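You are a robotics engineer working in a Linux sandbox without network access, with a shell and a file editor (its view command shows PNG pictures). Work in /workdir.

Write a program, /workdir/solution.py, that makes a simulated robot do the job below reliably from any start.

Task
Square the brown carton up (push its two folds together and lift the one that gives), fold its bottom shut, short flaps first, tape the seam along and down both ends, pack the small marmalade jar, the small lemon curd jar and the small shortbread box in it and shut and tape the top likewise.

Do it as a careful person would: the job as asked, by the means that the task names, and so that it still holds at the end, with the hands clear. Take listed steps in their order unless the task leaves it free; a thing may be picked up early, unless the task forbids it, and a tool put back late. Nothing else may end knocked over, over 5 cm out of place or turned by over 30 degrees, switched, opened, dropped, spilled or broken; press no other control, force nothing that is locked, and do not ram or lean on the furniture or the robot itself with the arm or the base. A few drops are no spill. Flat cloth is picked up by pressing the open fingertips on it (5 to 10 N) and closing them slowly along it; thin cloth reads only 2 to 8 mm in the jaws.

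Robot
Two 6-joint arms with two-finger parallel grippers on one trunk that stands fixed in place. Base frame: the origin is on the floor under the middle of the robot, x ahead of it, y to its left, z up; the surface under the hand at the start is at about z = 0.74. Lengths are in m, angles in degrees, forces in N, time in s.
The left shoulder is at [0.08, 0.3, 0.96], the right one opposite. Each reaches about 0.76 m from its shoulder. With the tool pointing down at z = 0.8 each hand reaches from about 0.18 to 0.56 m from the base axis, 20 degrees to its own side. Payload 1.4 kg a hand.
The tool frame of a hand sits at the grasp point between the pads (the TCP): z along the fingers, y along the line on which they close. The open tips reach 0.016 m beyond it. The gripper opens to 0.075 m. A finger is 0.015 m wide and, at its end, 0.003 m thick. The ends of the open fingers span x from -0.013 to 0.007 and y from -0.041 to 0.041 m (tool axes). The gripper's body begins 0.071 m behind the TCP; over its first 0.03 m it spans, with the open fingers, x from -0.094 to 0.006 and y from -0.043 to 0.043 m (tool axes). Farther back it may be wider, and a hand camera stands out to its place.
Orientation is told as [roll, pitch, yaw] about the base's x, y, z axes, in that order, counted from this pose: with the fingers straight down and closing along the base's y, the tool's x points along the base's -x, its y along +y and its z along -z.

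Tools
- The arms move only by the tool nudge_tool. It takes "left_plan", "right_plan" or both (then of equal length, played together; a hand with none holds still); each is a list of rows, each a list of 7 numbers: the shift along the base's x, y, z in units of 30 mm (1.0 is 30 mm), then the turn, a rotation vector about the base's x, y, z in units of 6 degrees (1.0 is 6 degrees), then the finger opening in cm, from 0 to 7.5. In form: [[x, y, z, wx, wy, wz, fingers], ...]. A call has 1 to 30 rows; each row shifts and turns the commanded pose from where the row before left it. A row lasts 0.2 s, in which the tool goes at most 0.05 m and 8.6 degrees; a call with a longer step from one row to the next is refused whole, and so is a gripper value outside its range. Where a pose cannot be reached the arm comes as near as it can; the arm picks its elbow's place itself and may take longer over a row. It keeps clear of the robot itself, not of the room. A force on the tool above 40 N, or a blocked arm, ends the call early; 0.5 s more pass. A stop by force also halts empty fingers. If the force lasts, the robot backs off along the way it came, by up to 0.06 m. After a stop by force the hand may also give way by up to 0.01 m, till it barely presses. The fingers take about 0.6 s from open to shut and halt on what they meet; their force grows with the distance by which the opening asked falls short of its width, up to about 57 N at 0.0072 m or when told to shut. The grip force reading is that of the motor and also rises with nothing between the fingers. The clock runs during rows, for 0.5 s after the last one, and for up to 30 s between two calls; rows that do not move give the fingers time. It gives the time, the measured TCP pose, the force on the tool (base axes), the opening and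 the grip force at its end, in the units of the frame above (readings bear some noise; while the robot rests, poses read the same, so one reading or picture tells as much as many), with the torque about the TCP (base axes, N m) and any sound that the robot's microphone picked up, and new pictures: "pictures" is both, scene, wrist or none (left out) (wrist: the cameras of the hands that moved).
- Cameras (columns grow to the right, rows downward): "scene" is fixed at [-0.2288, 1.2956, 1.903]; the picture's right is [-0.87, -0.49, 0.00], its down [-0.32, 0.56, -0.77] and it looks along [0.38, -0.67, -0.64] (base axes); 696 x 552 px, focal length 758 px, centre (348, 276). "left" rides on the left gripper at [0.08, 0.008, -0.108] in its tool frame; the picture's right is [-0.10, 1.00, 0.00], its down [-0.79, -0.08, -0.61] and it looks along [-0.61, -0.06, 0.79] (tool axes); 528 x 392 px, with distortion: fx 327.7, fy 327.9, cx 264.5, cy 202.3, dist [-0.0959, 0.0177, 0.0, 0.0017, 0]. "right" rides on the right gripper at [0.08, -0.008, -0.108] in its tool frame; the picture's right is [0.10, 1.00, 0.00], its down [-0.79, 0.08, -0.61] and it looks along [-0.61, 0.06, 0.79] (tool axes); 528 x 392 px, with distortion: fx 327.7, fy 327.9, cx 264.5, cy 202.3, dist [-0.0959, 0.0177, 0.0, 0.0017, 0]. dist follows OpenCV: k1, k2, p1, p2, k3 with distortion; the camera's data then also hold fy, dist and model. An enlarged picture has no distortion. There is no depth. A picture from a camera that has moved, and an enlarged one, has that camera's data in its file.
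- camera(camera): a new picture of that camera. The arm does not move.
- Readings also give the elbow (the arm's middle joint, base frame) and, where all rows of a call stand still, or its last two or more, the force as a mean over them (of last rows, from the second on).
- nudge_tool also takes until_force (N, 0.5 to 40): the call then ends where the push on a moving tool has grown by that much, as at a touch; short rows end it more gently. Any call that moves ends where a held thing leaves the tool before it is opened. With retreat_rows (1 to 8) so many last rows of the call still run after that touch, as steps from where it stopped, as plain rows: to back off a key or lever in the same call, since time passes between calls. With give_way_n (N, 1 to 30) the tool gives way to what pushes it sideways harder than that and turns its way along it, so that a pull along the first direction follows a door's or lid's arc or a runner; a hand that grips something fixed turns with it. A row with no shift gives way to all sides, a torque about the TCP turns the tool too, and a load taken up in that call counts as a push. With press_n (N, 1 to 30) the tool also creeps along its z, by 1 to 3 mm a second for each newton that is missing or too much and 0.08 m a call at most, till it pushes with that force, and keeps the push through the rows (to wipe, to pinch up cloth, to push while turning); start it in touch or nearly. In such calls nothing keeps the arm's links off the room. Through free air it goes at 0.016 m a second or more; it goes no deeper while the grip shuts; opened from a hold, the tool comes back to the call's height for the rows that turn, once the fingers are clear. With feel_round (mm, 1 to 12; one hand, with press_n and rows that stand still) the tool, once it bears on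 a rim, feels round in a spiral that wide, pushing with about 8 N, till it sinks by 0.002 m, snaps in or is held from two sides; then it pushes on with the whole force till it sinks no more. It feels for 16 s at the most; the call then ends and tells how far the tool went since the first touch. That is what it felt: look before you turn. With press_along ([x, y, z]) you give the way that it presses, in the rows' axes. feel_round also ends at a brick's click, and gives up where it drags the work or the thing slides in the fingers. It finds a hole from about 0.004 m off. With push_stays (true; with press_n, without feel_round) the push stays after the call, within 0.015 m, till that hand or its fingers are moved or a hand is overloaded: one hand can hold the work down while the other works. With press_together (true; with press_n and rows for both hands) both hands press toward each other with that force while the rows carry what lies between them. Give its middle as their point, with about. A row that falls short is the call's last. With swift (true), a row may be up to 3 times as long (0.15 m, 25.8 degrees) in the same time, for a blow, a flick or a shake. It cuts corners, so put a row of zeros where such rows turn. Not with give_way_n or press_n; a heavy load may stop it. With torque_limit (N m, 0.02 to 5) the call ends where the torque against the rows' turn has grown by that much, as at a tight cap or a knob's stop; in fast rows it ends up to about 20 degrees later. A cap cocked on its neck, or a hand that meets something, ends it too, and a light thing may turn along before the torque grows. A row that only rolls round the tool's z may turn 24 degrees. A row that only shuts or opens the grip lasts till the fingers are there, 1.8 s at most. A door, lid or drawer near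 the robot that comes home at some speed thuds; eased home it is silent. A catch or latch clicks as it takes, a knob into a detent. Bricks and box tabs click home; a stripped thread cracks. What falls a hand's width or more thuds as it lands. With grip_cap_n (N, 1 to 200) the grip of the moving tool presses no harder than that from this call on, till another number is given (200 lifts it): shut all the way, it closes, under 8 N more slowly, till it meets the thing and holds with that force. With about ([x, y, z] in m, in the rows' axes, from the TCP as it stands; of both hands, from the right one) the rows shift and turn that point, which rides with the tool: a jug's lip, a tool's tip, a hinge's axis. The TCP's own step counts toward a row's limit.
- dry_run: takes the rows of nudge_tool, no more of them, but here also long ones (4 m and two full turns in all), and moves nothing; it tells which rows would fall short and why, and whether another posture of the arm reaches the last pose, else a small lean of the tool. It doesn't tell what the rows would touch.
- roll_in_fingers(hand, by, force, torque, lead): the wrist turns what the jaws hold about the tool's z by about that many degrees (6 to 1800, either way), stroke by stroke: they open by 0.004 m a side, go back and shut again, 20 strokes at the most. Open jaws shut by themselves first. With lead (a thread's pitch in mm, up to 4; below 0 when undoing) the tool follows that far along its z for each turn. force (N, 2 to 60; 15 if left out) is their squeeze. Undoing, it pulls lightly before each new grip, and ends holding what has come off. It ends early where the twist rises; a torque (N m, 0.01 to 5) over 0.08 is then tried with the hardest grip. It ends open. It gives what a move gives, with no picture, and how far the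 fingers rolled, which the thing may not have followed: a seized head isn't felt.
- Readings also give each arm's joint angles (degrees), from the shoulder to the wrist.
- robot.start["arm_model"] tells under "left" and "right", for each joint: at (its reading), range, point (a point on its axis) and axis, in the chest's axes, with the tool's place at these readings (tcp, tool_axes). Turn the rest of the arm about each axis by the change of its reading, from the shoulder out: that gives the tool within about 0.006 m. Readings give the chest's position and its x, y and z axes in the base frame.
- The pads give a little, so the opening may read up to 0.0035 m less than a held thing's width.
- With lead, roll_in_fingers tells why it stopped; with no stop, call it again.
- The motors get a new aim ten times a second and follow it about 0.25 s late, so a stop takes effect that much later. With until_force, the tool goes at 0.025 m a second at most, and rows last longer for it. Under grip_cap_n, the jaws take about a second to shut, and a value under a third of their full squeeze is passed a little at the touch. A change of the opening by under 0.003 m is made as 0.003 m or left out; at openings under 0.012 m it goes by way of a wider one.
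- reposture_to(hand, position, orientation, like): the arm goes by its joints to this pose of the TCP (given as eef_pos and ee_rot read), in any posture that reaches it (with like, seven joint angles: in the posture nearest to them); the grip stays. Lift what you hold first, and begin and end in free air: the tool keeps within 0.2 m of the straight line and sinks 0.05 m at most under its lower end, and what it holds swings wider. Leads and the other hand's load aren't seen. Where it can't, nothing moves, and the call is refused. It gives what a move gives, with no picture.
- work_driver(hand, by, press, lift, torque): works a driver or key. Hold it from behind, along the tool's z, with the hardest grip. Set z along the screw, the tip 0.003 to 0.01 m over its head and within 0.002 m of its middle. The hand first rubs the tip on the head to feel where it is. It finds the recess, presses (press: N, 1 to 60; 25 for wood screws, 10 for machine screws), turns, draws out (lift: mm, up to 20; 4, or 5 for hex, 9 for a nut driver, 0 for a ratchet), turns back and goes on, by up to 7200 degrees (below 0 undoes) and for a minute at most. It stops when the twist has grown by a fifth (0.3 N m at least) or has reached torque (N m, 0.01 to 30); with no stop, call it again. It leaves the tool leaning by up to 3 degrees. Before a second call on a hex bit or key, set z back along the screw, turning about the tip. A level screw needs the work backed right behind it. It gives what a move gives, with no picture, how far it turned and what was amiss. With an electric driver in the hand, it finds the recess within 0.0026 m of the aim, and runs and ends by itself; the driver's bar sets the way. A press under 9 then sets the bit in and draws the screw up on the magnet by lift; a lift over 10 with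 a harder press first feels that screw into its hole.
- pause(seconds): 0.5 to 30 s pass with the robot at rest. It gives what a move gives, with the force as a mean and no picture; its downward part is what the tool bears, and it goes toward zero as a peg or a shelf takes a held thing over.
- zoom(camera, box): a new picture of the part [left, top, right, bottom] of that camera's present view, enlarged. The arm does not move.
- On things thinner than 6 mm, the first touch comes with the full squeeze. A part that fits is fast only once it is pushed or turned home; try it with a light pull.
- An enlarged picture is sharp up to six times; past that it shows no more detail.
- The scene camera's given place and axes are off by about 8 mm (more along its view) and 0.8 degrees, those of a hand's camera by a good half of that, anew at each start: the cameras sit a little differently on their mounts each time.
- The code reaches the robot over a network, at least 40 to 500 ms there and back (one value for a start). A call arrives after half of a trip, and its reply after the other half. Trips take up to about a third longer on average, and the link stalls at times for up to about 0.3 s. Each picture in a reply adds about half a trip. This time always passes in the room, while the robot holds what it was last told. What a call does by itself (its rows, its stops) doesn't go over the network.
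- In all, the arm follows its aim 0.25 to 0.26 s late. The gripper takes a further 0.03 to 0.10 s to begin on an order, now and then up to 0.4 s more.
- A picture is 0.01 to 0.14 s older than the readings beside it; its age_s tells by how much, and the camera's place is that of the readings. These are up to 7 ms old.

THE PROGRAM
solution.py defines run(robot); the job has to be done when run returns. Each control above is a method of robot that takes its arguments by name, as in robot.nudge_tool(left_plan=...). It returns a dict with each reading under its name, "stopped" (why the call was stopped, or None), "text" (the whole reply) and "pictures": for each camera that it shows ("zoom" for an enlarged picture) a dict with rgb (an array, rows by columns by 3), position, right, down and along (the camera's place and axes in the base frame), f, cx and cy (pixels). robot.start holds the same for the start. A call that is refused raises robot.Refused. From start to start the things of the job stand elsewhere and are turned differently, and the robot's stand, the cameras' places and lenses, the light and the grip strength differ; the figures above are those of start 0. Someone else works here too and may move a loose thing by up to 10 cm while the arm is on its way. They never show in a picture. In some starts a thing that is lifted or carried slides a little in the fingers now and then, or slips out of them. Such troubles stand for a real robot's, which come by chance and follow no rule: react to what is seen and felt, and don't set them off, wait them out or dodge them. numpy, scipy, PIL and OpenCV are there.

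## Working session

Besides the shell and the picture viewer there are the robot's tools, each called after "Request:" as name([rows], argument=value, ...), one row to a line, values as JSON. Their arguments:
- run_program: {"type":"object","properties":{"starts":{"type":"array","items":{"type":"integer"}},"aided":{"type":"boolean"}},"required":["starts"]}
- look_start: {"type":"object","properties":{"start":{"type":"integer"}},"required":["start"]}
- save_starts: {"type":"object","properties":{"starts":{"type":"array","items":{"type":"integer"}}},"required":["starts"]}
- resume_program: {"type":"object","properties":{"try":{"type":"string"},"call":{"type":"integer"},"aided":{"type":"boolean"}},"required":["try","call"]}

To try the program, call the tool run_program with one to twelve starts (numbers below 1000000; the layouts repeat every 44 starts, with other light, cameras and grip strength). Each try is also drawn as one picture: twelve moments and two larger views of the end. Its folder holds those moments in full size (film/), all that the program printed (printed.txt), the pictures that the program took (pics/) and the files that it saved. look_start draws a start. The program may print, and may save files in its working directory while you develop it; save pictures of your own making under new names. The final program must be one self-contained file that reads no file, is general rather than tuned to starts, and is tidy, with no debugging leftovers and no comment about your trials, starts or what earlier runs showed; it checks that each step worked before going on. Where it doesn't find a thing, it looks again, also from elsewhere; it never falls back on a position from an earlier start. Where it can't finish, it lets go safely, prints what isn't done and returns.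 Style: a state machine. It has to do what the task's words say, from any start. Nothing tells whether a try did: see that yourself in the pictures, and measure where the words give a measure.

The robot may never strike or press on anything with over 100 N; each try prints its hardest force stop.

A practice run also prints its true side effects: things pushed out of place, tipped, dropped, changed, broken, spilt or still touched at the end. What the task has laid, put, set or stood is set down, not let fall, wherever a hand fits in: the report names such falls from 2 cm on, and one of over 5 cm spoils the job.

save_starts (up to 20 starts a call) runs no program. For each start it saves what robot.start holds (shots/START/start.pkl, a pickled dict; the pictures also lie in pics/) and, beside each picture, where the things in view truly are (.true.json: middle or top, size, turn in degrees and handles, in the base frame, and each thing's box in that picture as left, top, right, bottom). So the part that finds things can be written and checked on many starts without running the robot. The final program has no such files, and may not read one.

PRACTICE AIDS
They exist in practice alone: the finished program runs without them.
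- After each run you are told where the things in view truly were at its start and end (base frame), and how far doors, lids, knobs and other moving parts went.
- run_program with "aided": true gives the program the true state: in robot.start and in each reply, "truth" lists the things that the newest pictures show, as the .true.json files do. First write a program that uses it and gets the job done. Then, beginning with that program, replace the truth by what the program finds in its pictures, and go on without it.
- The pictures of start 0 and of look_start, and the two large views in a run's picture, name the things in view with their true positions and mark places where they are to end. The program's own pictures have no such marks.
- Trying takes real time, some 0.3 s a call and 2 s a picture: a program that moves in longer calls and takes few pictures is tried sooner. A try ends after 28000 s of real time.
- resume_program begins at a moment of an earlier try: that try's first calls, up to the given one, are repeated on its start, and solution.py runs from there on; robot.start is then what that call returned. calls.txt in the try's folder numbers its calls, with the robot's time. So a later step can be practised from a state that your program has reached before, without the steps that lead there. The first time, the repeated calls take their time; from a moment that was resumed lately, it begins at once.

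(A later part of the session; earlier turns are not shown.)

View /workdir/view/m.png

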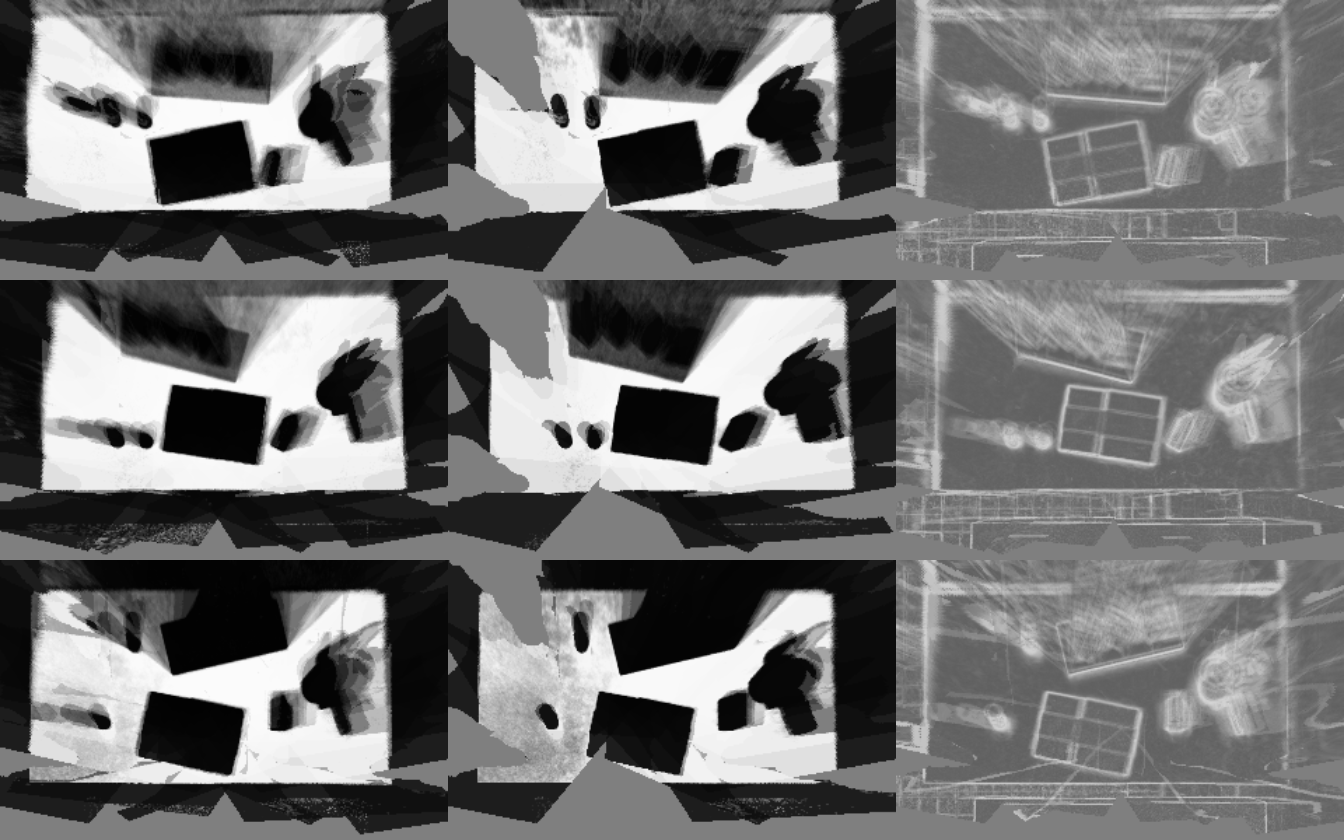

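```bash
cd /workdir; ls fin; wc -l fin/*.py; grep -n "def leaflet" -A48 fin/d_things.py; grep -n "COLOURS" -B1 -A8 fin/d_things.py | head -80
```

```text
a_geometry.py
b_motion.py
c_views.py
d_things.py
dev.py
e_box.py
f_bench.py
g_job.py
   266 fin/a_geometry.py
   315 fin/b_motion.py
   158 fin/c_views.py
   136 fin/d_things.py
   105 fin/dev.py
   189 fin/e_box.py
   240 fin/f_bench.py
   715 fin/g_job.py
  2124 total
132:def leaflet():
133-    """It is known by the line where its foot meets the table; its x points the way it leans."""
134-    parts = [(cuboid((-0.025, -0.23, 0), (0, 0.23, 0)), "table"), (cuboid((0, -0.21, 0), (0.025, 0.21, 0)), "no table")]
135-    parts += [(cuboid((0, 0.212 * s, 0), (0.012, 0.23 * s, 0)), "table") for s in (1, -1)]
136-    return Thing("leaflet", parts, [((0.6 * z, -0.215, z), (0.2, 0.215, z + 0.03)) for z in np.arange(0, 0.27, 0.03)], 360, 0.3)
```

```bash
cd /workdir; cat tools/sv.py; grep -n "def survey" -A60 fin/g_job.py; grep -n "calibrate" fin/*.py
```

```text
exec(open('/workdir/tools/load.py').read())
for run in sys.argv[1:]:
    c=min(int(os.path.basename(f)[3:-4]) for f in glob.glob(f'/workdir/runs/{run}/st_*.pkl') if 'st_0.' not in f)
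    V=list(views(run,0,c).values()); J=job(run,c); t0=vec(-0.03,-0.1)
    for a in J.arms.values(): a.tint=t0
    for th in (J.flat,J.leaflet,J.gun,*J.items): th.pose=None
    for v in V: v.arm=J.arms[v.hand]; v.locate()
    J.find_table(V)
    print(run,'tint',[(a.tint-t0).round(3) for a in J.arms.values()],J.edges.ravel())
    for th in (J.flat,J.leaflet,J.gun,*J.items):
        ok=J.search(th,V); print('  ',th.name,ok, ok and (mm(th.pose[:2,3]),round(azimuth(th.pose[:3,0])),round(th.refine(V,th.pose)[1],2),[round(th.refine([v for v in V if v.hand==h],th.pose)[1],2) for h in HANDS]))
118:    def survey(self):
119-        """Look the table over, calibrate the arms by the pictures, and find everything."""
120-        views = self.survey_views(vec(0.01, -0.01, 0.012) * self.setbacks["survey"])
121-        calibrate(self.arms, views)
122-        for arm in self.arms.values():
123-            arm.goal = arm.place(self.last)
124-            arm.q = arm.joints(arm.goal)
125-        self.find_table(views)
126-        things = (self.flat, self.leaflet, self.gun, *self.items)
127-        for thing in things:
128-            thing.pose = None
129-        for thing in things:
130-            if not self.search(thing, views):
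131-                raise Trouble(f"the {thing.name} is not seen")
132-        self.orient_flat(views)
133-        self.travel(**REST)
134-        self.spot, self.leaflet_home = self.free_reach(), self.leaflet.pose
135-
136-    def free_reach(self):
137-        """How far ahead the middle of the table is free."""
138-        foot = apply(self.leaflet.pose, [(0, y, 0) for y in np.linspace(-0.21, 0.21, 22)])
139-        return (foot[:, 0] + 1.5 * np.maximum(np.abs(foot[:, 1] + 0.02) - 0.12, 0)).min()
140-
141-    def leaflet_shift(self):
142-        return apply(inv(self.leaflet_home), self.leaflet.pose[:3, 3])[0]
143-
144-    def push_leaflet(self):
145-        """Slide the leaflet back by its foot, not so far as to put it out of its place."""
146-        frame, blocks = self.leaflet.pose, self.obstacles(self.leaflet)
147-        way = min(MOST_LEAFLET_SHIFT - self.leaflet_shift(), LEAST_ROOM + 0.02 - self.spot)
148-
149-        def finger(hand, side, ahead, height=0.024):
150-            return frame @ tip(vec(ahead + 0.008, side * SIDE[hand], height), leaning(heading(-20 * SIDE[hand]), 38))
151-
152-        sides = {h: max((0.12, 0.15, 0.09, 0.18), key=lambda side: min(0.02, self.room(h, finger(h, side, -0.015), blocks, 0))) for h in HANDS}
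153-        self.travel(grip=0, settle=0.003, **{h: finger(h, sides[h], -0.015) for h in HANDS})
154-        self.move(step=0.006, **{h: finger(h, sides[h], way) for h in HANDS})
155-        self.move(**{h: finger(h, sides[h], way - 0.03, 0.05) for h in HANDS})
156-        self.leaflet.pose = shifted(frame, frame[:3, 0] * way)
157-        self.spot = self.free_reach()
158-        self.find(self.leaflet, self.look(self.leaflet.pose[:3, 3], HANDS), HANDS)
159-        self.spot = self.free_reach()
160-        if apply(inv(frame), self.leaflet.pose[:3, 3])[0] < way / 3:
161-            raise Trouble("the leaflet does not slide")
162-
163-    def plan_item(self, thing, blocks, must_be_handy=False):
164-        """Move an item well clear of the blocks and the other things, if possible to where it can be taken with the fingers upright."""
165-        def cost(T):
166-            reach = norm((T[:3, 3] - shoulder(thing.hand)) * LEVEL)
167-            return apart(T, thing.pose)[0] + 5 * max(0, reach - 0.45) + 0.05 * (T[:3, 0] @ outward(thing.hand, T[:3, 3]))
168-
169-        def places():
170-            return self.free_places(thing, blocks + grown(self.obstacles(thing)[:-2], 0.025), range(0, 360, 30), cost)
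171-
172-        grips, rolls = [item_grip(thing, pitch) for pitch in range(-20, 51, 10)], (0, 12, -12, 24, -24) if thing.period > 90 else (0,)
173-        return self.plan_shift(thing, grips, places, self.packing_grip(thing) if must_be_handy else None, rolls)
174-
175-    def plan_gun(self, grips, next_grip, blocks):
176-        """Move the gun clear of the blocks to where it can be taken with the next grip, and as near as can be to the hand's own side."""
177-        def cost(T):
178-            return apart(T, on_table(0.36, -0.42))[0] + abs(T[1, 0]) / 20 + (0.1 * abs(T[:3, 0] @ outward("right", T[:3, 3])) if regrip else 0)
fin/c_views.py:109:def calibrate(arms, views):
fin/c_views.py:155:    log("calibrate", len(off), (np.median(norm(off, axis=1)) * 330).round(2), [a.offset.round(1).tolist() for a in arms.values()])
fin/g_job.py:119:        """Look the table over, calibrate the arms by the pictures, and find everything."""
fin/g_job.py:121:        calibrate(self.arms, views)
```

```bash
cd /workdir; cat fin/d_things.py; sed -n 1,108p fin/c_views.py
```

```text
# ---------------------------------------------------------------- finding things

CELL = 0.005
GRID = np.stack(np.meshgrid(np.arange(0.0, 1.0, CELL), np.arange(-0.8, 0.8, CELL), [0.0], indexing="ij"), -1)[:, :, 0]


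def cuboid(low, high):
    return np.array(list(itertools.product(*zip(low, high))), float)


def drum(x, y, radius, low, high):
    return np.array([vec(x, y, z) + radius * heading(a) for a in range(0, 360, 20) for z in (low, high)])


def outline(pixels):
    return cv2.convexHull(np.int32(np.round(pixels * 8)))


def agreement(views, parts):
    """How well the pictures bear out convex parts (corners and a colour each): a score, and the share of them that fits."""
    score = fitting = seen = 0
    middles = np.array([corners.mean(0) for corners, _ in parts])
    for view in views:
        pixels = [view.project(corners) for corners, _ in parts]
        low = np.maximum(np.vstack(pixels).min(0) - 2, 0).astype(int)
        high = np.minimum(np.vstack(pixels).max(0) + 3, view.free.shape[::-1]).astype(int)
        if (high - low).min() < 3:
            continue
        window, drawn = np.s_[low[1]:high[1], low[0]:high[0]], np.zeros((high - low)[::-1], np.uint8)
        for i in np.argsort(-norm(middles - view.pose[:3, 3], axis=1)).tolist():
            cv2.fillConvexPoly(drawn, outline(pixels[i] - low), i + 1, shift=3)
        for colour in {colour for _, colour in parts}:
            inside = cv2.LUT(drawn, np.uint8([0] + [c == colour for _, c in parts] + [0] * (255 - len(parts)))) & view.free[window]
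            count = cv2.countNonZero(inside)
            fitting, seen = fitting + count * cv2.mean(view.evidence(colour)[window], inside)[0], seen + count
        border = cv2.morphologyEx(drawn, cv2.MORPH_GRADIENT, np.uint8([[0, 1, 0], [1, 1, 1], [0, 1, 0]]))
        score += cv2.countNonZero(border) * cv2.mean(view.evidence("edge")[window], border)[0]
    return score + fitting, fitting / (seen + 100)


def fit(views, shape, guess, steps):
    """The numbers, from `guess` on, for which the pictures best bear out shape(numbers), and how well they do."""
    best, found = agreement(views, shape(guess)), np.array(guess, float)
    moves = [d * sign for d in np.diag(steps) if d.any() for sign in (1, -1)]
    for scale in (1, 0.5, 0.25, 0.12, 0.06):
        for _ in range(12):
            before = found
            for d in moves + [None]:
                trial = 2 * found - before if d is None else found + scale * d
                score = agreement(views, shape(trial))
                if score[0] > best[0]:
                    best, found = score, trial
            if found is before:
                break
    return found, best


def from_above(views, colour, height):
    """A map of the table: how much the pictures speak for a colour at this height over each place."""
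    points = GRID + EZ * (TABLE + height)
    return sum(v.sample(v.evidence(colour), points) for v in views) / (sum(v.sample(v.free, points) for v in views) + 0.3)


class Thing:
    """A rigid thing: its coloured parts, its bulk, the turn after which it looks the same and, once it is found, its pose."""

    def __init__(self, name, parts, bulk, period, least_share, hand=None, widths=None, weight=0.0):
        self.name, self.parts, self.bulk, self.period, self.least_share = name, parts, bulk, period, least_share
        self.hand, self.widths, self.weight = hand, widths, weight
        self.pose, self.balls = None, []
        for low, high in np.array(bulk, float):
            counts = np.ceil((high - low) / 0.04)
            cell = (high - low) / counts
            self.balls += [(*(low + (index + vec(0.5, 0.5, 0.5)) * cell), 0.36 * norm(cell)) for index in np.ndindex(*counts.astype(int))]
        self.balls = np.array(self.balls)

    def blocks(self, T=None):
        return [block(self.pose if T is None else T, low, high) for low, high in self.bulk]

    def refine(self, views, T):
        """The pose near T that the pictures bear out best, and the share of the thing that fits there."""
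        def moved(change):
            return shifted(T, vec(*change[:2], 0)) @ pose(0 * EZ, rot(EZ, change[2]))

        corners = apply(T, np.vstack([corners for corners, _ in self.parts]))[None]
        best = sorted(views, key=lambda v: -v.sample(v.free, corners).mean() / apart(v.pose, T)[0])[:6]
        steps = (0.012, 0.012, 6 if self.period > 90 else 0)
        change, score = fit(best, lambda c: [(apply(moved(c), corners), colour) for corners, colour in self.parts], (0, 0, 0), steps)
        return moved(change), score[1]

    def search(self, views, allowed, most_turn):
        """The likeliest pose with its middle in the allowed part of the map, and the share of the thing that fits there."""
        maps, best = [from_above(views, colour, corners[:, 2].max()) for corners, colour in self.parts], (-np.inf,)
        for turn in range(-most_turn, most_turn, 6) if self.period > 90 else [0]:
            drawn = np.zeros((111, 111), np.uint8)
            for i, (corners, _) in enumerate(self.parts):
                cv2.fillConvexPoly(drawn, outline((corners @ rot(EZ, turn).T)[:, 1::-1] / CELL + 55), i + 1, shift=3)
            around = np.float32(cv2.dilate(drawn, np.ones((9, 9))) > 0) - (cv2.dilate(drawn, np.ones((5, 5))) > 0)
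            score = sum(cv2.filter2D(m, -1, np.float32(drawn == i + 1)) for i, m in enumerate(maps))
            score = np.where(allowed, score - 0.5 * cv2.filter2D(np.maximum(maps[-1], 0), -1, around), -np.inf)
            best = max(best, (score.max(), *GRID.reshape(-1, 3)[score.argmax(), :2], turn))
        return self.refine(views, on_table(*best[1:]))


def jar(name, filling, lid):
    parts = [(drum(0, 0, 0.024, 0.003, 0.04), filling), (drum(0, 0, 0.0205, 0.05, 0.062), lid)]
    return Thing(name, parts, [((-0.024, -0.024, 0), (0.024, 0.024, 0.062))], 30, 0.1, "left", (0.037, 0.051), 1.2)


def shortbread():
    low, high = (-0.055, -0.025, 0), (0.055, 0.025, 0.04)
    parts = [(cuboid(low, high), "green"), (cuboid((*low[:2], 0.04), high), "printed green")]
    return Thing("shortbread box", parts, [(low, high)], 180, 0.1, "right", (0.044, 0.058), 1.0)


def tape_gun():
    """Its x runs from the handle to the roller."""
    parts = [(cuboid((-0.1535, -0.028, 0.013), (-0.025, -0.004, 0.045)), "red"), (drum(0.0365, 0.0095, 0.053, 0.005, 0.053), "amber"),
             (drum(0.0365, 0.0095, 0.036, 0.053, 0.055), "red")]
    bulk = [((-0.154, -0.03, 0.01), (-0.02, -0.002, 0.047)), ((-0.017, -0.045, 0), (0.09, 0.063, 0.058)), ((0.09, -0.063, 0), (0.154, -0.01, 0.058))]
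    return Thing("tape gun", parts, bulk, 360, 0.45, "right", (0.018, 0.026), 4.5)


def flat_carton():
    """Its x runs from the fold under the short wall to the fold under the long one."""
    low, high = (-0.172, -0.1165, 0), (0.172, 0.1165, 0.011)
    return Thing("carton", [(cuboid(low, high), "card")], [(low, high)], 180, 0.6)


def leaflet():
    """It is known by the line where its foot meets the table; its x points the way it leans."""
    parts = [(cuboid((-0.025, -0.23, 0), (0, 0.23, 0)), "table"), (cuboid((0, -0.21, 0), (0.025, 0.21, 0)), "no table")]
    parts += [(cuboid((0, 0.212 * s, 0), (0.012, 0.23 * s, 0)), "table") for s in (1, -1)]
    return Thing("leaflet", parts, [((0.6 * z, -0.215, z), (0.2, 0.215, z + 0.03)) for z in np.arange(0, 0.27, 0.03)], 360, 0.3)


# ---------------------------------------------------------------- the hands' cameras

# Where the left hand's camera stands, what it looks at and how it is rolled; the right hand's are mirrored.
SURVEY = (((0.22, 0.25, 1.10), (0.31, 0.39), 0), ((0.20, 0.31, 1.12), (0.50, 0.33), 0), ((0.26, 0.35, 1.00), (0.60, 0.02), -20),
          ((0.30, 0.37, 1.08), (0.55, 0.08), 35), ((0.33, 0.30, 1.06), (0.62, 0.05), 75), ((0.19, 0.24, 1.13), (0.50, 0.0), 0),
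          ((0.24, 0.22, 1.00), (0.68, 0.0), 15), ((0.30, 0.17, 1.04), (0.65, 0.0), -75), ((0.25, 0.12, 1.05), (0.62, 0.15), -35),
          ((0.22, 0.13, 1.10), (0.34, -0.01), 0))

# The joints' zero errors: their mean and their spread. The shoulder's and the elbow's go with the wrist's, the tool's point being about right.
ZERO_ERROR = vec(-0.2, 0.2, -0.45, 0, 0, 0)
ZERO_SPREAD = np.array([[0.13, 0, 0, -0.16, 0.7, 0], [0, 0.13, 0, 1.02, 0, 0], [0, 0, 0.13, -1.2, 0, 0], *(2 * np.eye(6)[3:])])
MOUNT_SPREAD = vec(0.003, 0.003, 0.005, 0.35, 0.35, 0.35)
JOINT_SCATTER = vec(0.07, 0.05, 0.05, 0.05, 0.16, 0.06)

# The lowest and the highest hues of each colour, how softly it ends, and how much a pixel of another colour speaks against it.
COLOURS = {"table": ((-0.045, -0.07), (0.035, 0.06), 0.02, -1), "card": ((0.13, -0.9), (0.62, -0.08), 0.06, -1),
           "green": ((-2, -2), (-0.13, 0.3), 0.08, -1), "printed green": ((-2, -2), (-0.1, 0.3), 0.08, -0.3),
           "orange": ((0.22, -2), (2, 0.1), 0.08, -1), "marmalade": ((0.3, -2), (2, 0.1), 0.08, -0.2),
           "yellow": ((0.03, -3), (0.4, -0.2), 0.06, -1), "curd": ((0.0, -3), (0.35, -0.35), 0.06, -0.2),
           "red": ((0.4, -0.45), (3, 0.3), 0.1, -1), "amber": ((0.22, -3), (1.0, -0.15), 0.1, -1)}


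class View:
    """A picture from a hand's camera, freed of distortion, with where it was taken and which part of it the arms leave free."""

    def __init__(self, arm, other, shot):
        self.arm = arm
        self.lens = np.array([[shot["f"], 0, shot["cx"] - 0.5], [0, shot.get("fy", shot["f"]), shot["cy"] - 0.5], [0, 0, 1]])
        self.rgb = cv2.undistort(shot["rgb"], self.lens, np.array(shot.get("dist", [0] * 5), float))
        read = arm.joints(camera_pose(shot) @ inv(arm.mount))
        self.q = read + arm.slack(read)
        self.locate()
        self.maps, self.free = {}, np.ones(self.rgb.shape[:2], np.uint8)
        for centres, radii in (arm.balls(self.q + arm.offset), other.balls()):
            depths = (centres - self.pose[:3, 3]) @ self.pose[:3, 2]
            for centre, pixel, radius, depth in zip(centres, self.project(centres), radii, depths):
                size = shot["f"] * (radius + 0.003) * norm(centre - self.pose[:3, 3]) / depth ** 2
                if depth > 2.2 * radius and size < 150:
                    cv2.circle(self.free, (int(pixel[0]), int(pixel[1])), int(size), 0, -1)
        self.free[230:] = cv2.erode(self.free, np.ones((1, 25)))[230:]
        self.free[-60:] = 0

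    def locate(self):
        self.pose = tool_pose(self.arm.hand, self.q + self.arm.offset) @ self.arm.mount @ self.arm.mount_error

    def project(self, points):
        """Pixel places of points in the base frame."""
        p = (points - self.pose[:3, 3]) @ self.pose[:3, :3]
        return p[..., :2] / np.maximum(p[..., 2:], 0.01) * self.lens.diagonal()[:2] + self.lens[:2, 2]

    def rays(self, pixels):
        """Directions through pixels, in the camera's axes."""
        return np.concatenate([(pixels - self.lens[:2, 2]) / self.lens.diagonal()[:2], np.ones_like(pixels[..., :1])], -1)

    def sample(self, image, points):
        """What an image of this picture's size holds where the points are seen; zero where they are not."""
        return cv2.remap(np.float32(image), np.float32(self.project(points)), None, cv2.INTER_NEAREST)

    def hues(self):
        """Red against green and blue against green, the table's tint taken off."""
        light = np.log(cv2.GaussianBlur(np.float32(self.rgb), None, 0.8) + 4)
        return light[..., [0, 2]] - light[..., [1]] - self.arm.tint

    def evidence(self, colour):
        """For each pixel, from -1 to 1, how much it speaks for a colour or for an edge."""
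        if colour not in self.maps:
            if colour == "edge":
                light = np.log(cv2.GaussianBlur(np.float32(self.rgb), None, 1.0) + 10)
                score = np.tanh(norm(np.gradient(light, axis=(0, 1)), axis=0).max(-1) / 0.05) - 0.3
            elif colour == "no table":
                score = -self.evidence("table")
            else:
                low, high, soft, least = COLOURS[colour]
                hues = self.hues()
                score = np.clip(np.minimum(hues - low, high - hues).min(-1) / soft, least, 1)
            self.maps[colour] = np.float32(score * self.free)
        return self.maps[colour]


def shared_spots(views):
    """Spots that several pictures show: for each sighting its picture, its spot and its ray."""
    rays, looks = [], []
    for view in views:
        found, look = cv2.SIFT_create(900, contrastThreshold=0.02).detectAndCompute(cv2.cvtColor(view.rgb, cv2.COLOR_RGB2GRAY), view.free)
        rays.append(view.rays(np.reshape([k.pt for k in found], (-1, 2)) - 0.25))
        looks.append(np.sqrt(look / look.sum(1, keepdims=True)) if found else [])
    first, links = np.cumsum([0] + [len(r) for r in rays]), []
    for i, j in itertools.combinations([i for i, r in enumerate(rays) if len(r) > 9], 2):
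        gap = np.sqrt(np.maximum(2 - 2 * looks[i] @ looks[j].T, 0))
        best, nearest = gap.argmin(1), np.partition(gap, 1, axis=1)
        a = np.flatnonzero((nearest[:, 0] < 0.8 * nearest[:, 1]) & (gap.argmin(0)[best] == np.arange(len(gap))))
        normals = np.cross(views[j].pose[:3, 3] - views[i].pose[:3, 3], rays[i][a] @ views[i].pose[:3, :3].T)
        a = a[np.abs((normals * (rays[j][best[a]] @ views[j].pose[:3, :3].T)).sum(1)) < 0.22 * norm(normals, axis=1)]
        fits = cv2.findEssentialMat(rays[i][a, :2], rays[j][best[a], :2], np.eye(3), cv2.RANSAC, 0.999, 0.0036)[1] if len(a) > 7 else None
        if fits is not None and fits.sum() > 7 and fits.mean() > 0.4:
            links += [(first[i] + k, first[j] + best[k]) for k in a[fits[:, 0] > 0]]
    if len(links) < 200:
        raise Trouble("the pictures have too little in common")
    spot = connected_components(coo_matrix((np.ones(len(links)), np.transpose(links)), (first[-1],) * 2), False)[1]
    picture = np.repeat(np.arange(len(views)), np.diff(first))
    seen = np.zeros((spot.max() + 1, len(views)))
    np.add.at(seen, (spot, picture), 1)
    keep = ((seen.sum(1) > 1) & (seen.max(1) == 1))[spot]
    return picture[keep], np.unique(spot[keep], return_inverse=True)[1], np.vstack(rays)[keep]
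```

```bash
cd /workdir; cat fin/e_box.py; sed -n 1,130p fin/f_bench.py
```

```text
# ---------------------------------------------------------------- the squared carton

LONG, SHORT, FLAP = 0.102, 0.072, 0.071
TALL, LOW = 0.162, 0.0945
INWARD = {"left": EX, "right": -EX, "front": EY, "back": -EY}


class Box:
    """The squared carton. Its frame has x along the seam, z out of the end being worked on, and its origin between that end's hinges.

    It is TALL while it stands on its unfolded top flaps and LOW once its bottom is shut. Lying, it has its back wall uppermost.
    """

    def __init__(self, place, depth, lying, skew=0.0):
        self.place, self.depth, self.lying, self.skew = vec(*place), depth, lying, skew
        self.flaps = dict.fromkeys(INWARD, 0.0)
        self.creased, self.taped, self.strips, self.sealed = False, {"left": False, "right": False}, 0, False

    def numbers(self):
        return vec(*self.place, self.skew, *self.flaps.values())

    def take(self, numbers):
        self.place, self.skew, self.flaps = numbers[:3], numbers[3], dict(zip(INWARD, np.maximum(numbers[4:], 0)))

    def swap_ends(self):
        """Count the left end as the right one, and the front as the back."""
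        self.take(self.numbers()[[0, 1, 2, 3, 5, 4, 7, 6]] + 180 * np.eye(8)[2])
        self.taped = dict(zip(("right", "left"), (self.taped["left"], self.taped["right"])))

    def frame(self, place=None, skew=None):
        ground, skew = on_table(*(self.place if place is None else place)), self.skew if skew is None else skew
        return ground @ (pose(EZ * (0.002 + SHORT * cos(skew)), rot(EX, 90)) if self.lying else pose(EZ * self.depth))

    def back_frame(self):
        """The frame that it would have if it were pushed square with its back wall held."""
        return self.frame() @ pose(SHORT * vec(sin(self.skew), cos(self.skew) - 1, 0))

    def middle(self):
        return apply(self.frame(), EZ * (0.03 - self.depth / 2))

    def shape(self, numbers):
        """The outer faces of each wall and its flap, and the floor unless one can see through."""
        T, length, width = self.frame(numbers[:3], numbers[3]), EX * (LONG + 0.002), heading(90 - numbers[3]) * (SHORT + 0.002)
        faces = []
        for middle, half, sunk, angle in zip((-length, length, -width, width), (-width, width, length, -length), (0.004, 0.004, 0, 0), np.maximum(numbers[4:], 0)):
            hinge = np.array([middle - half, middle + half]) - EZ * sunk
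            flap = FLAP * (unit(vec(-half[1], half[0], 0)) * sin(angle) + EZ * cos(angle))
            faces += [np.vstack([hinge, hinge - EZ * (self.depth - sunk)]), np.vstack([hinge, hinge + flap])]
        floor = [np.vstack([faces[0][2:], faces[2][2:]])] * (self.depth == LOW or not self.lying)
        return [(apply(T, face), "card") for face in faces + floor]

    def blocks(self):
        half = vec(LONG + 0.002 + SHORT * abs(sin(self.skew)), SHORT + 0.002, 0)
        blocks = [block(self.frame(), -half - EZ * self.depth, half)]
        for (a, b, c, _), _ in self.shape(self.numbers())[1::2]:
            blocks.append(block(pose(a, aim(c - a, b - a)), (0, -0.003, 0), (norm(b - a), 0.003, FLAP)))
        return blocks

    def bare_length(self, views):
        """How much of the seam has, in all these pictures, the same colour as the card beside it."""
        along, contrasts = np.arange(-0.088, 0.089, 0.008), []
        points = apply(self.frame(), [[(x, y, 0.002) for x in along] for y in (-0.012, -0.008, 0.008, 0.012, -0.044, -0.038, 0.038, 0.044)])
        for view in views:
            light = np.log(view.sample(cv2.blur(view.rgb, (3, 3)), points) + 4)
            contrasts.append(norm(np.median(light[:4], 0) - light[4:].mean(0), axis=1))
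        return 0.008 * (np.max(contrasts, 0) < 0.06).sum()

    def match(self, views):
        """Bring its place, skew and flaps into line with the pictures. Gives the score and the share that fits."""
        numbers, _ = fit(views, self.shape, self.numbers(), (0.025, 0.025, 10, 0, 0, 0, 0, 0))
        if self.strips:
            numbers[4:] = 90
        elif not self.lying:
            for i, expected in zip(range(4, 8), self.flaps.values()):
                trials = [np.where(np.arange(8) == i, angle, numbers) for angle in (expected, *range(0, 101, 8))]
                numbers = max(trials, key=lambda trial: agreement(views, self.shape(trial))[0] - 4 * abs(trial[i] - expected))
        numbers, score = fit(views, self.shape, numbers, (0.008, 0.008, 4, 1, 0, 0, 0, 0) if self.strips else (0.008, 0.008, 4, 5, 6, 6, 6, 6))
        self.take(numbers)
        if self.creased:
            self.flaps["left"] = 90.0
        return score

    def touch_up(self, view):
        """Correct its place by a picture from a hand that is close to it."""
        numbers, (_, share) = fit([view], self.shape, self.numbers(), (0.008, 0.008, 2, 0, 0, 0, 0, 3))
        if share > 0.85 and norm(numbers[:2] - self.place[:2]) < 0.025 and abs(numbers[2] - self.place[2]) < 6:
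            self.take(numbers)


# ---------------------------------------------------------------- how the hands meet the carton, in its frame


def pushing(side, angle):
    """The direction in which a flap, folded by this angle, is pushed further."""
    return INWARD[side] * cos(angle) - EZ * sin(angle)


def on_flap(side, along, radius, angle, gap):
    """A point on a folded flap: so far along its hinge, so far from it, and so far off its outer face."""
    hinge = -INWARD[side] * vec(LONG, SHORT, 0) - EZ * 0.004 * abs(INWARD[side][0])
    return hinge + along + radius * pushing(side, angle - 90) - gap * pushing(side, angle)


def pinching(along, radius, slant, angle):
    """The pinch on the back flap, folded by this angle, for the hand on whose side the place `along` lies."""
    return pose(on_flap("back", EX * along, radius, angle, 0), rot(EX, angle) @ leaning(-np.sign(along) * EX, slant))


def holding_back(angle):
    """The left hand's pinch on the back flap."""
    return pinching(-0.085, 0.05, 74, angle)


def on_short_flap(hand, angle, force=0.0, gap=0.0, along=0.0):
    """Shut fingertips on the short flap on this hand's side, so far from its middle toward the back wall."""
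    s, early = SIDE[hand], np.interp(angle, (55, 105), (1, 0))
    along = EY * (along - 0.005 * (1 - early))
    R = rot(EX, 5 + 5 * early) @ leaning(s * heading(s * (12 + 8 * early)), np.interp(angle, (0, 90, 138), (52, 46, 31)))
    return tip(on_flap(hand, along, 0.058, angle, 0.006 + gap), R), force * pushing(hand, angle)


def creasing(angle, force=0.0, aside=0 * EZ):
    """One fingertip on the left flap and the other outside the left wall, so that the flap can be squeezed right round."""
    p = on_flap("left", -0.04 * EY, np.interp(angle, (110, 150), (0.048, 0.044)), angle, 0.003)
    opening = p[0] + LONG + np.interp(angle, (105, 135, 165), (0.021, 0.009, 0.002))
    return tip(p - EX * opening / 2 + aside, leaning(EY, 3)), -EZ * force, round(opening * 100, 2)


def on_front_flap(angle, force=0.0, gap=0.0):
    along, radius = np.interp(angle, (55, 90), (-0.02, 0.01)), np.interp(angle, (33, 60, 90), (0.054, 0.048, 0.036))
    return tip(on_flap("front", along * EX, radius, angle, 0.006 + gap), leaning(heading(150), 50)), force * pushing("front", angle)


def across_seam(angle, roll=0.0, slant=52.0, gap=0.0):
    """One fingertip on the back flap; with that flap down, the other lies on the front flap."""
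    R = rot(EX, roll) @ leaning(EX, slant)
    return tip(on_flap("back", -0.062 * EX, 0.05, angle, 0.0035 + gap) - R[:, 1] * 0.0245, R)


def at_flap_ends(gap, force=0.0):
    """Upright fingers beside the right end of the shut carton, one at the end of each long flap."""
    return tip(vec(LONG + 0.017 + gap, 0, -0.012), leaning(-EX, 0)), -EX * force


def round_corner(hand, bearing, diagonal, height, gap, cramp):
    """Open fingertips on both sides of an upright corner, about the carton's foot, with the left hand at this bearing."""
    s = SIDE[hand]
    own, mirror = 90 + s * (bearing - 90), vec(1, s, 1)
    swing = np.interp(own, (43, 65, 90, 137), (30, 12, 0, -20 - 8 * cramp))
    p = heading(own + s * diagonal) * 0.1277 + heading(own) * gap - heading(own - swing) * 0.03
    return tip(p * mirror + EZ * height, leaning(-heading(own + swing) * mirror, np.interp(own, (90, 137), (41, 41 - 5 * cramp))))


def on_end_corner(hand, angle, gap, back, cramp):
    """Open fingertips on both sides of a front corner of the tall carton, about its foot, when it has rolled away by this angle."""
    inward = SIDE[hand] * EX
    p = inward * (0.0204 - LONG - 0.002 - gap) + EY * (0.014 - SHORT - back) + EZ * 0.035
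    bearing = np.interp(angle, (0, 45), (43 - 6 * cramp, 43))
    T = tip(p, leaning(sin(bearing) * EY + cos(bearing) * inward, np.interp(angle, (0, 90), (50 - 4 * cramp, 100))))
    return shifted(turned(T, 0 * EZ, EX, -angle), EZ * (0.082 * cos(angle) + 0.074 * sin(angle) + 0.005 * sin(2 * angle)))


ROLLER = vec(0.1415, -0.0505, 0.029)
CARRYING_GRIPS = [pose(vec(-0.08, -0.016, 0.029), leaning(EX, pitch)) for pitch in (0, 12, 24)]
TAPING_GRIP = pose(vec(-0.045, -0.016, 0.029), leaning(-EX, 0))


def taping(run, height, slant, ahead=0.0, down=0.0):
    """The gun's roller `run` past the seam's middle on its way to the left end, so high over the top, and the forces that it pushes with."""
    x = lean(EX, slant)
    R = np.column_stack([x, np.cross(-EY, x), -EY])
    return pose(vec(-run, 0, 0.002 + height) - R @ ROLLER, R) @ TAPING_GRIP, -EX * ahead - EZ * down


def item_grip(thing, pitch):
    return pose(EZ * (0.054 if thing.period < 90 else 0.036), leaning(-EX, pitch))


def packing_way(thing, packed_jars):
    """The poses of a thing, about the carton's foot, from above it to its place inside. The left third stays free for the left flap."""
    if thing.period > 90:
        stations = ((0.025, 0, 0.186, 0), (0.025, 0, 0.12, 0), (0.025, 0.005, 0.03, 0), (0.035, 0.034, 0.013, 10))
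        return [pose(vec(*p), rot(EX, roll)) for *p, roll in stations]
    way_in, end = -0.045, (0.066, 0.012)[packed_jars]
    stations = ((way_in, -0.015, 0.186, 0), (way_in, -0.015, 0.11, 0), (way_in, -0.04, 0.085, 0), (way_in, -0.04, 0.022, 0),
                (end, -0.04, 0.02, -12), (end, -0.04, 0.013, -12))
    return [pose(vec(*p), rot(EY, roll) @ rot(EZ, -90)) for *p, roll in stations]


# ---------------------------------------------------------------- the bench: what is where, looking, taking and setting down


class Bench(Mover):
    """The arms together with what is known of the table and the things on it."""

    def __init__(self, robot):
        super().__init__(robot)
        self.flat, self.leaflet, self.gun = flat_carton(), leaflet(), tape_gun()
        self.items = [shortbread(), jar("lemon curd jar", "curd", "yellow"), jar("marmalade jar", "marmalade", "orange")]
        self.edges, self.box, self.packed = None, None, []
        self.holding, self.grip_on, self.grip_width = dict.fromkeys(HANDS), None, 0.0

    def free_hands(self):
        return [h for h in HANDS if not self.holding[h]]

    def loose_things(self):
        things = [self.leaflet, self.gun, *self.items] + [self.flat] * (self.box is None)
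        return [t for t in things if t.pose is not None and t not in self.packed and t not in self.holding.values()]

    def obstacles(self, without=None):
        """The things on the table, and room for a wall beyond each of its sides."""
        blocks = [b for t in self.loose_things() + [self.box] if t not in (None, without) for b in t.blocks()]
        if self.edges is not None:
            right, left = self.edges[:, 1]
            blocks += [block(np.eye(4), (0.1, y - 0.2, 0), (1.2, y + 0.2, 2)) for y in (right - 0.27, left + 0.27)]
        return blocks

    def on_top(self, points, margin):
        return ((points[..., :2] > self.edges[0] + margin) & (points[..., :2] < self.edges[1] - margin)).all(-1)

    def room(self, hand, T, blocks, opening=0.075, margin=4):
        """The least gap between the arm, with its tool at T, and the trunk or the blocks; -1 where it cannot get there."""
        if joint_margin(hand, T) < margin:
            return -1.0
        centres, radii = arm_balls(hand, solve_arm(hand, T), opening)
        return (distance_to(TRUNK + blocks, centres) - radii).min()

    def cramp(self, poses):
        """The least amount by which the wrists have to be drawn in for poses(amount) to stay off the trunk."""
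        return next((amount for amount in (0, 0.5, 1, 1.5) if all(self.room(h, T, [], 0.06, 0) > -0.002 for h, T in poses(amount))), 2)

    # Looking

    def view(self, hand):
        return View(self.arms[hand], self.arms[OTHER[hand]], self.robot.camera(camera=hand)["pictures"][hand])

    def vantage(self, hand, target, rises, other):
        """A pose from which this hand's camera has a good view of the target, clear of the other arm's balls."""
        blocks = self.obstacles()
        for rise, distance, turn in itertools.product((*rises, 45, 35), (0.43, 0.39, 0.35), (0, -15, 15, -30, 30, -45)):
            T = gaze(target - lean(rot(EZ, turn * SIDE[hand]) @ outward(hand, target), 90 - rise) * distance, target)
            if self.room(hand, T, blocks, margin=6) > 0.03:
                balls = arm_balls(hand, solve_arm(hand, T), 0.075)
                if other is None or between_balls(balls, other).min() > 0.04:
                    return T, balls
        raise Trouble(f"the {hand} hand finds no place to look from")

    def look(self, target, hands, rises=(45, 55)):
        goals, other = {}, self.arms[OTHER[hands[0]]].balls() if len(hands) == 1 else None
        for hand in sorted(hands, key=lambda h: target[1] * -SIDE[h]):
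            goals[hand], other = self.vantage(hand, target, rises, other)
        if any(apart(T, self.goal(h))[0] > 0.02 or self.arms[h].grip < 7.5 for h, T in goals.items()):
            self.travel(grip=7.5, **goals)
        return [self.view(h) for h in hands]

    def survey_views(self, shift=0 * EZ):
        views = []
        for pair in zip(SURVEY, SURVEY[::-1]):
            mirrored = [(h, vec(1, SIDE[h], 1), *entry) for h, entry in zip(HANDS, pair) if not self.holding[h]]
            goals = {h: gaze((camera + shift) * m, vec(*target, TABLE + 0.02) * m, roll * m[1]) for h, m, camera, target, roll in mirrored}
            try:
                self.travel(grip=7.5, **goals)
            except Trouble:
                continue
            views += [self.view(h) for h in goals]
        return views

    def find_table(self, views):
        for arm in self.arms.values():
            middle = GRID[60:120, 80:240] + EZ * TABLE
            hues = np.vstack([v.sample(v.hues(), middle)[v.sample(v.free, middle) > 0] for v in views if v.arm is arm])
            tint = vec(np.percentile(hues[:, 0], 30), np.percentile(hues[:, 1], 65))
            for within in (0.15, 0.1):
                tint = np.median(hues[np.abs(hues - tint).max(1) < within], 0)
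            arm.tint = arm.tint + tint
        top = cv2.morphologyEx(np.uint8(from_above(views, "table", 0) > 0), cv2.MORPH_OPEN, np.ones((5, 5)))
        _, patches, sizes, _ = cv2.connectedComponentsWithStats(top)
        places = GRID[(sizes[patches, cv2.CC_STAT_AREA] > 2000) & (top > 0)]
        if len(places) < 6000:
            raise Trouble("the table is not seen")
        self.edges = np.percentile(places[:, :2], (0.4, 99.6), axis=0)

    def search(self, thing, views, within=9.0):
        """Look for a thing in these pictures, on the table and away from the others. Tells whether it is there."""
        allowed = self.on_top(GRID, 0.1 if thing is self.leaflet else 0.04) & (distance_to(self.obstacles(thing), GRID + EZ * (TABLE + 0.005)) > 0.012)
        if thing is self.leaflet:
            allowed &= GRID[..., 0] > self.flat.pose[0, 3] + 0.05
        if thing.pose is not None:
            allowed &= norm(GRID - thing.pose[:3, 3] * LEVEL, axis=-1) < within
        T, share = thing.search(views, allowed, 42 if thing is self.leaflet else thing.period // 2)
        if share < thing.least_share or not self.on_top(T[:3, 3], 0.015):
            return False
        alike = [T @ pose(0 * EZ, rot(EZ, turn)) for turn in range(0, 360, thing.period)]
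        thing.pose = T if thing.pose is None else min(alike, key=lambda U: apart(U, thing.pose)[1])
        return True

    def find(self, thing, views, hands):
        """Find a thing where it should be, else near there, else anywhere from other places."""
        T, share = thing.refine(views, thing.pose)
        if share > thing.least_share + 0.1 and apart(T, thing.pose)[0] < 0.025:
            thing.pose = T
        elif not (self.search(thing, self.look(thing.pose[:3, 3], hands, (65, 55)), 0.2) or self.search(thing, self.survey_views())):
            raise Trouble(f"the {thing.name} is not seen")

    def orient_flat(self, views):
        """Tell the flat carton's ends apart by the dark slits between the flaps of its upper layer."""
        def darkness(T):
            patch = apply(T, [[(x, y, 0.011) for x in np.arange(-0.045, -0.014, 0.001)] for y in np.r_[-0.11:-0.05:0.004, 0.054:0.114:0.004]])
            lines = np.vstack([v.sample(v.rgb[..., 0], patch)[v.sample(v.free, patch).min(1) > 0] for v in views] + [np.ones((1, 31))])
            return (1 - lines.min(1) / np.median(lines, 1)).mean()

        self.flat.pose = max((self.flat.pose @ pose(0 * EZ, rot(EZ, turn)) for turn in (0, 180)), key=darkness)

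    def see_flat(self):
        self.find(self.flat, self.look(self.flat.pose[:3, 3], HANDS, (50,)), HANDS)

    def see_box(self):
```

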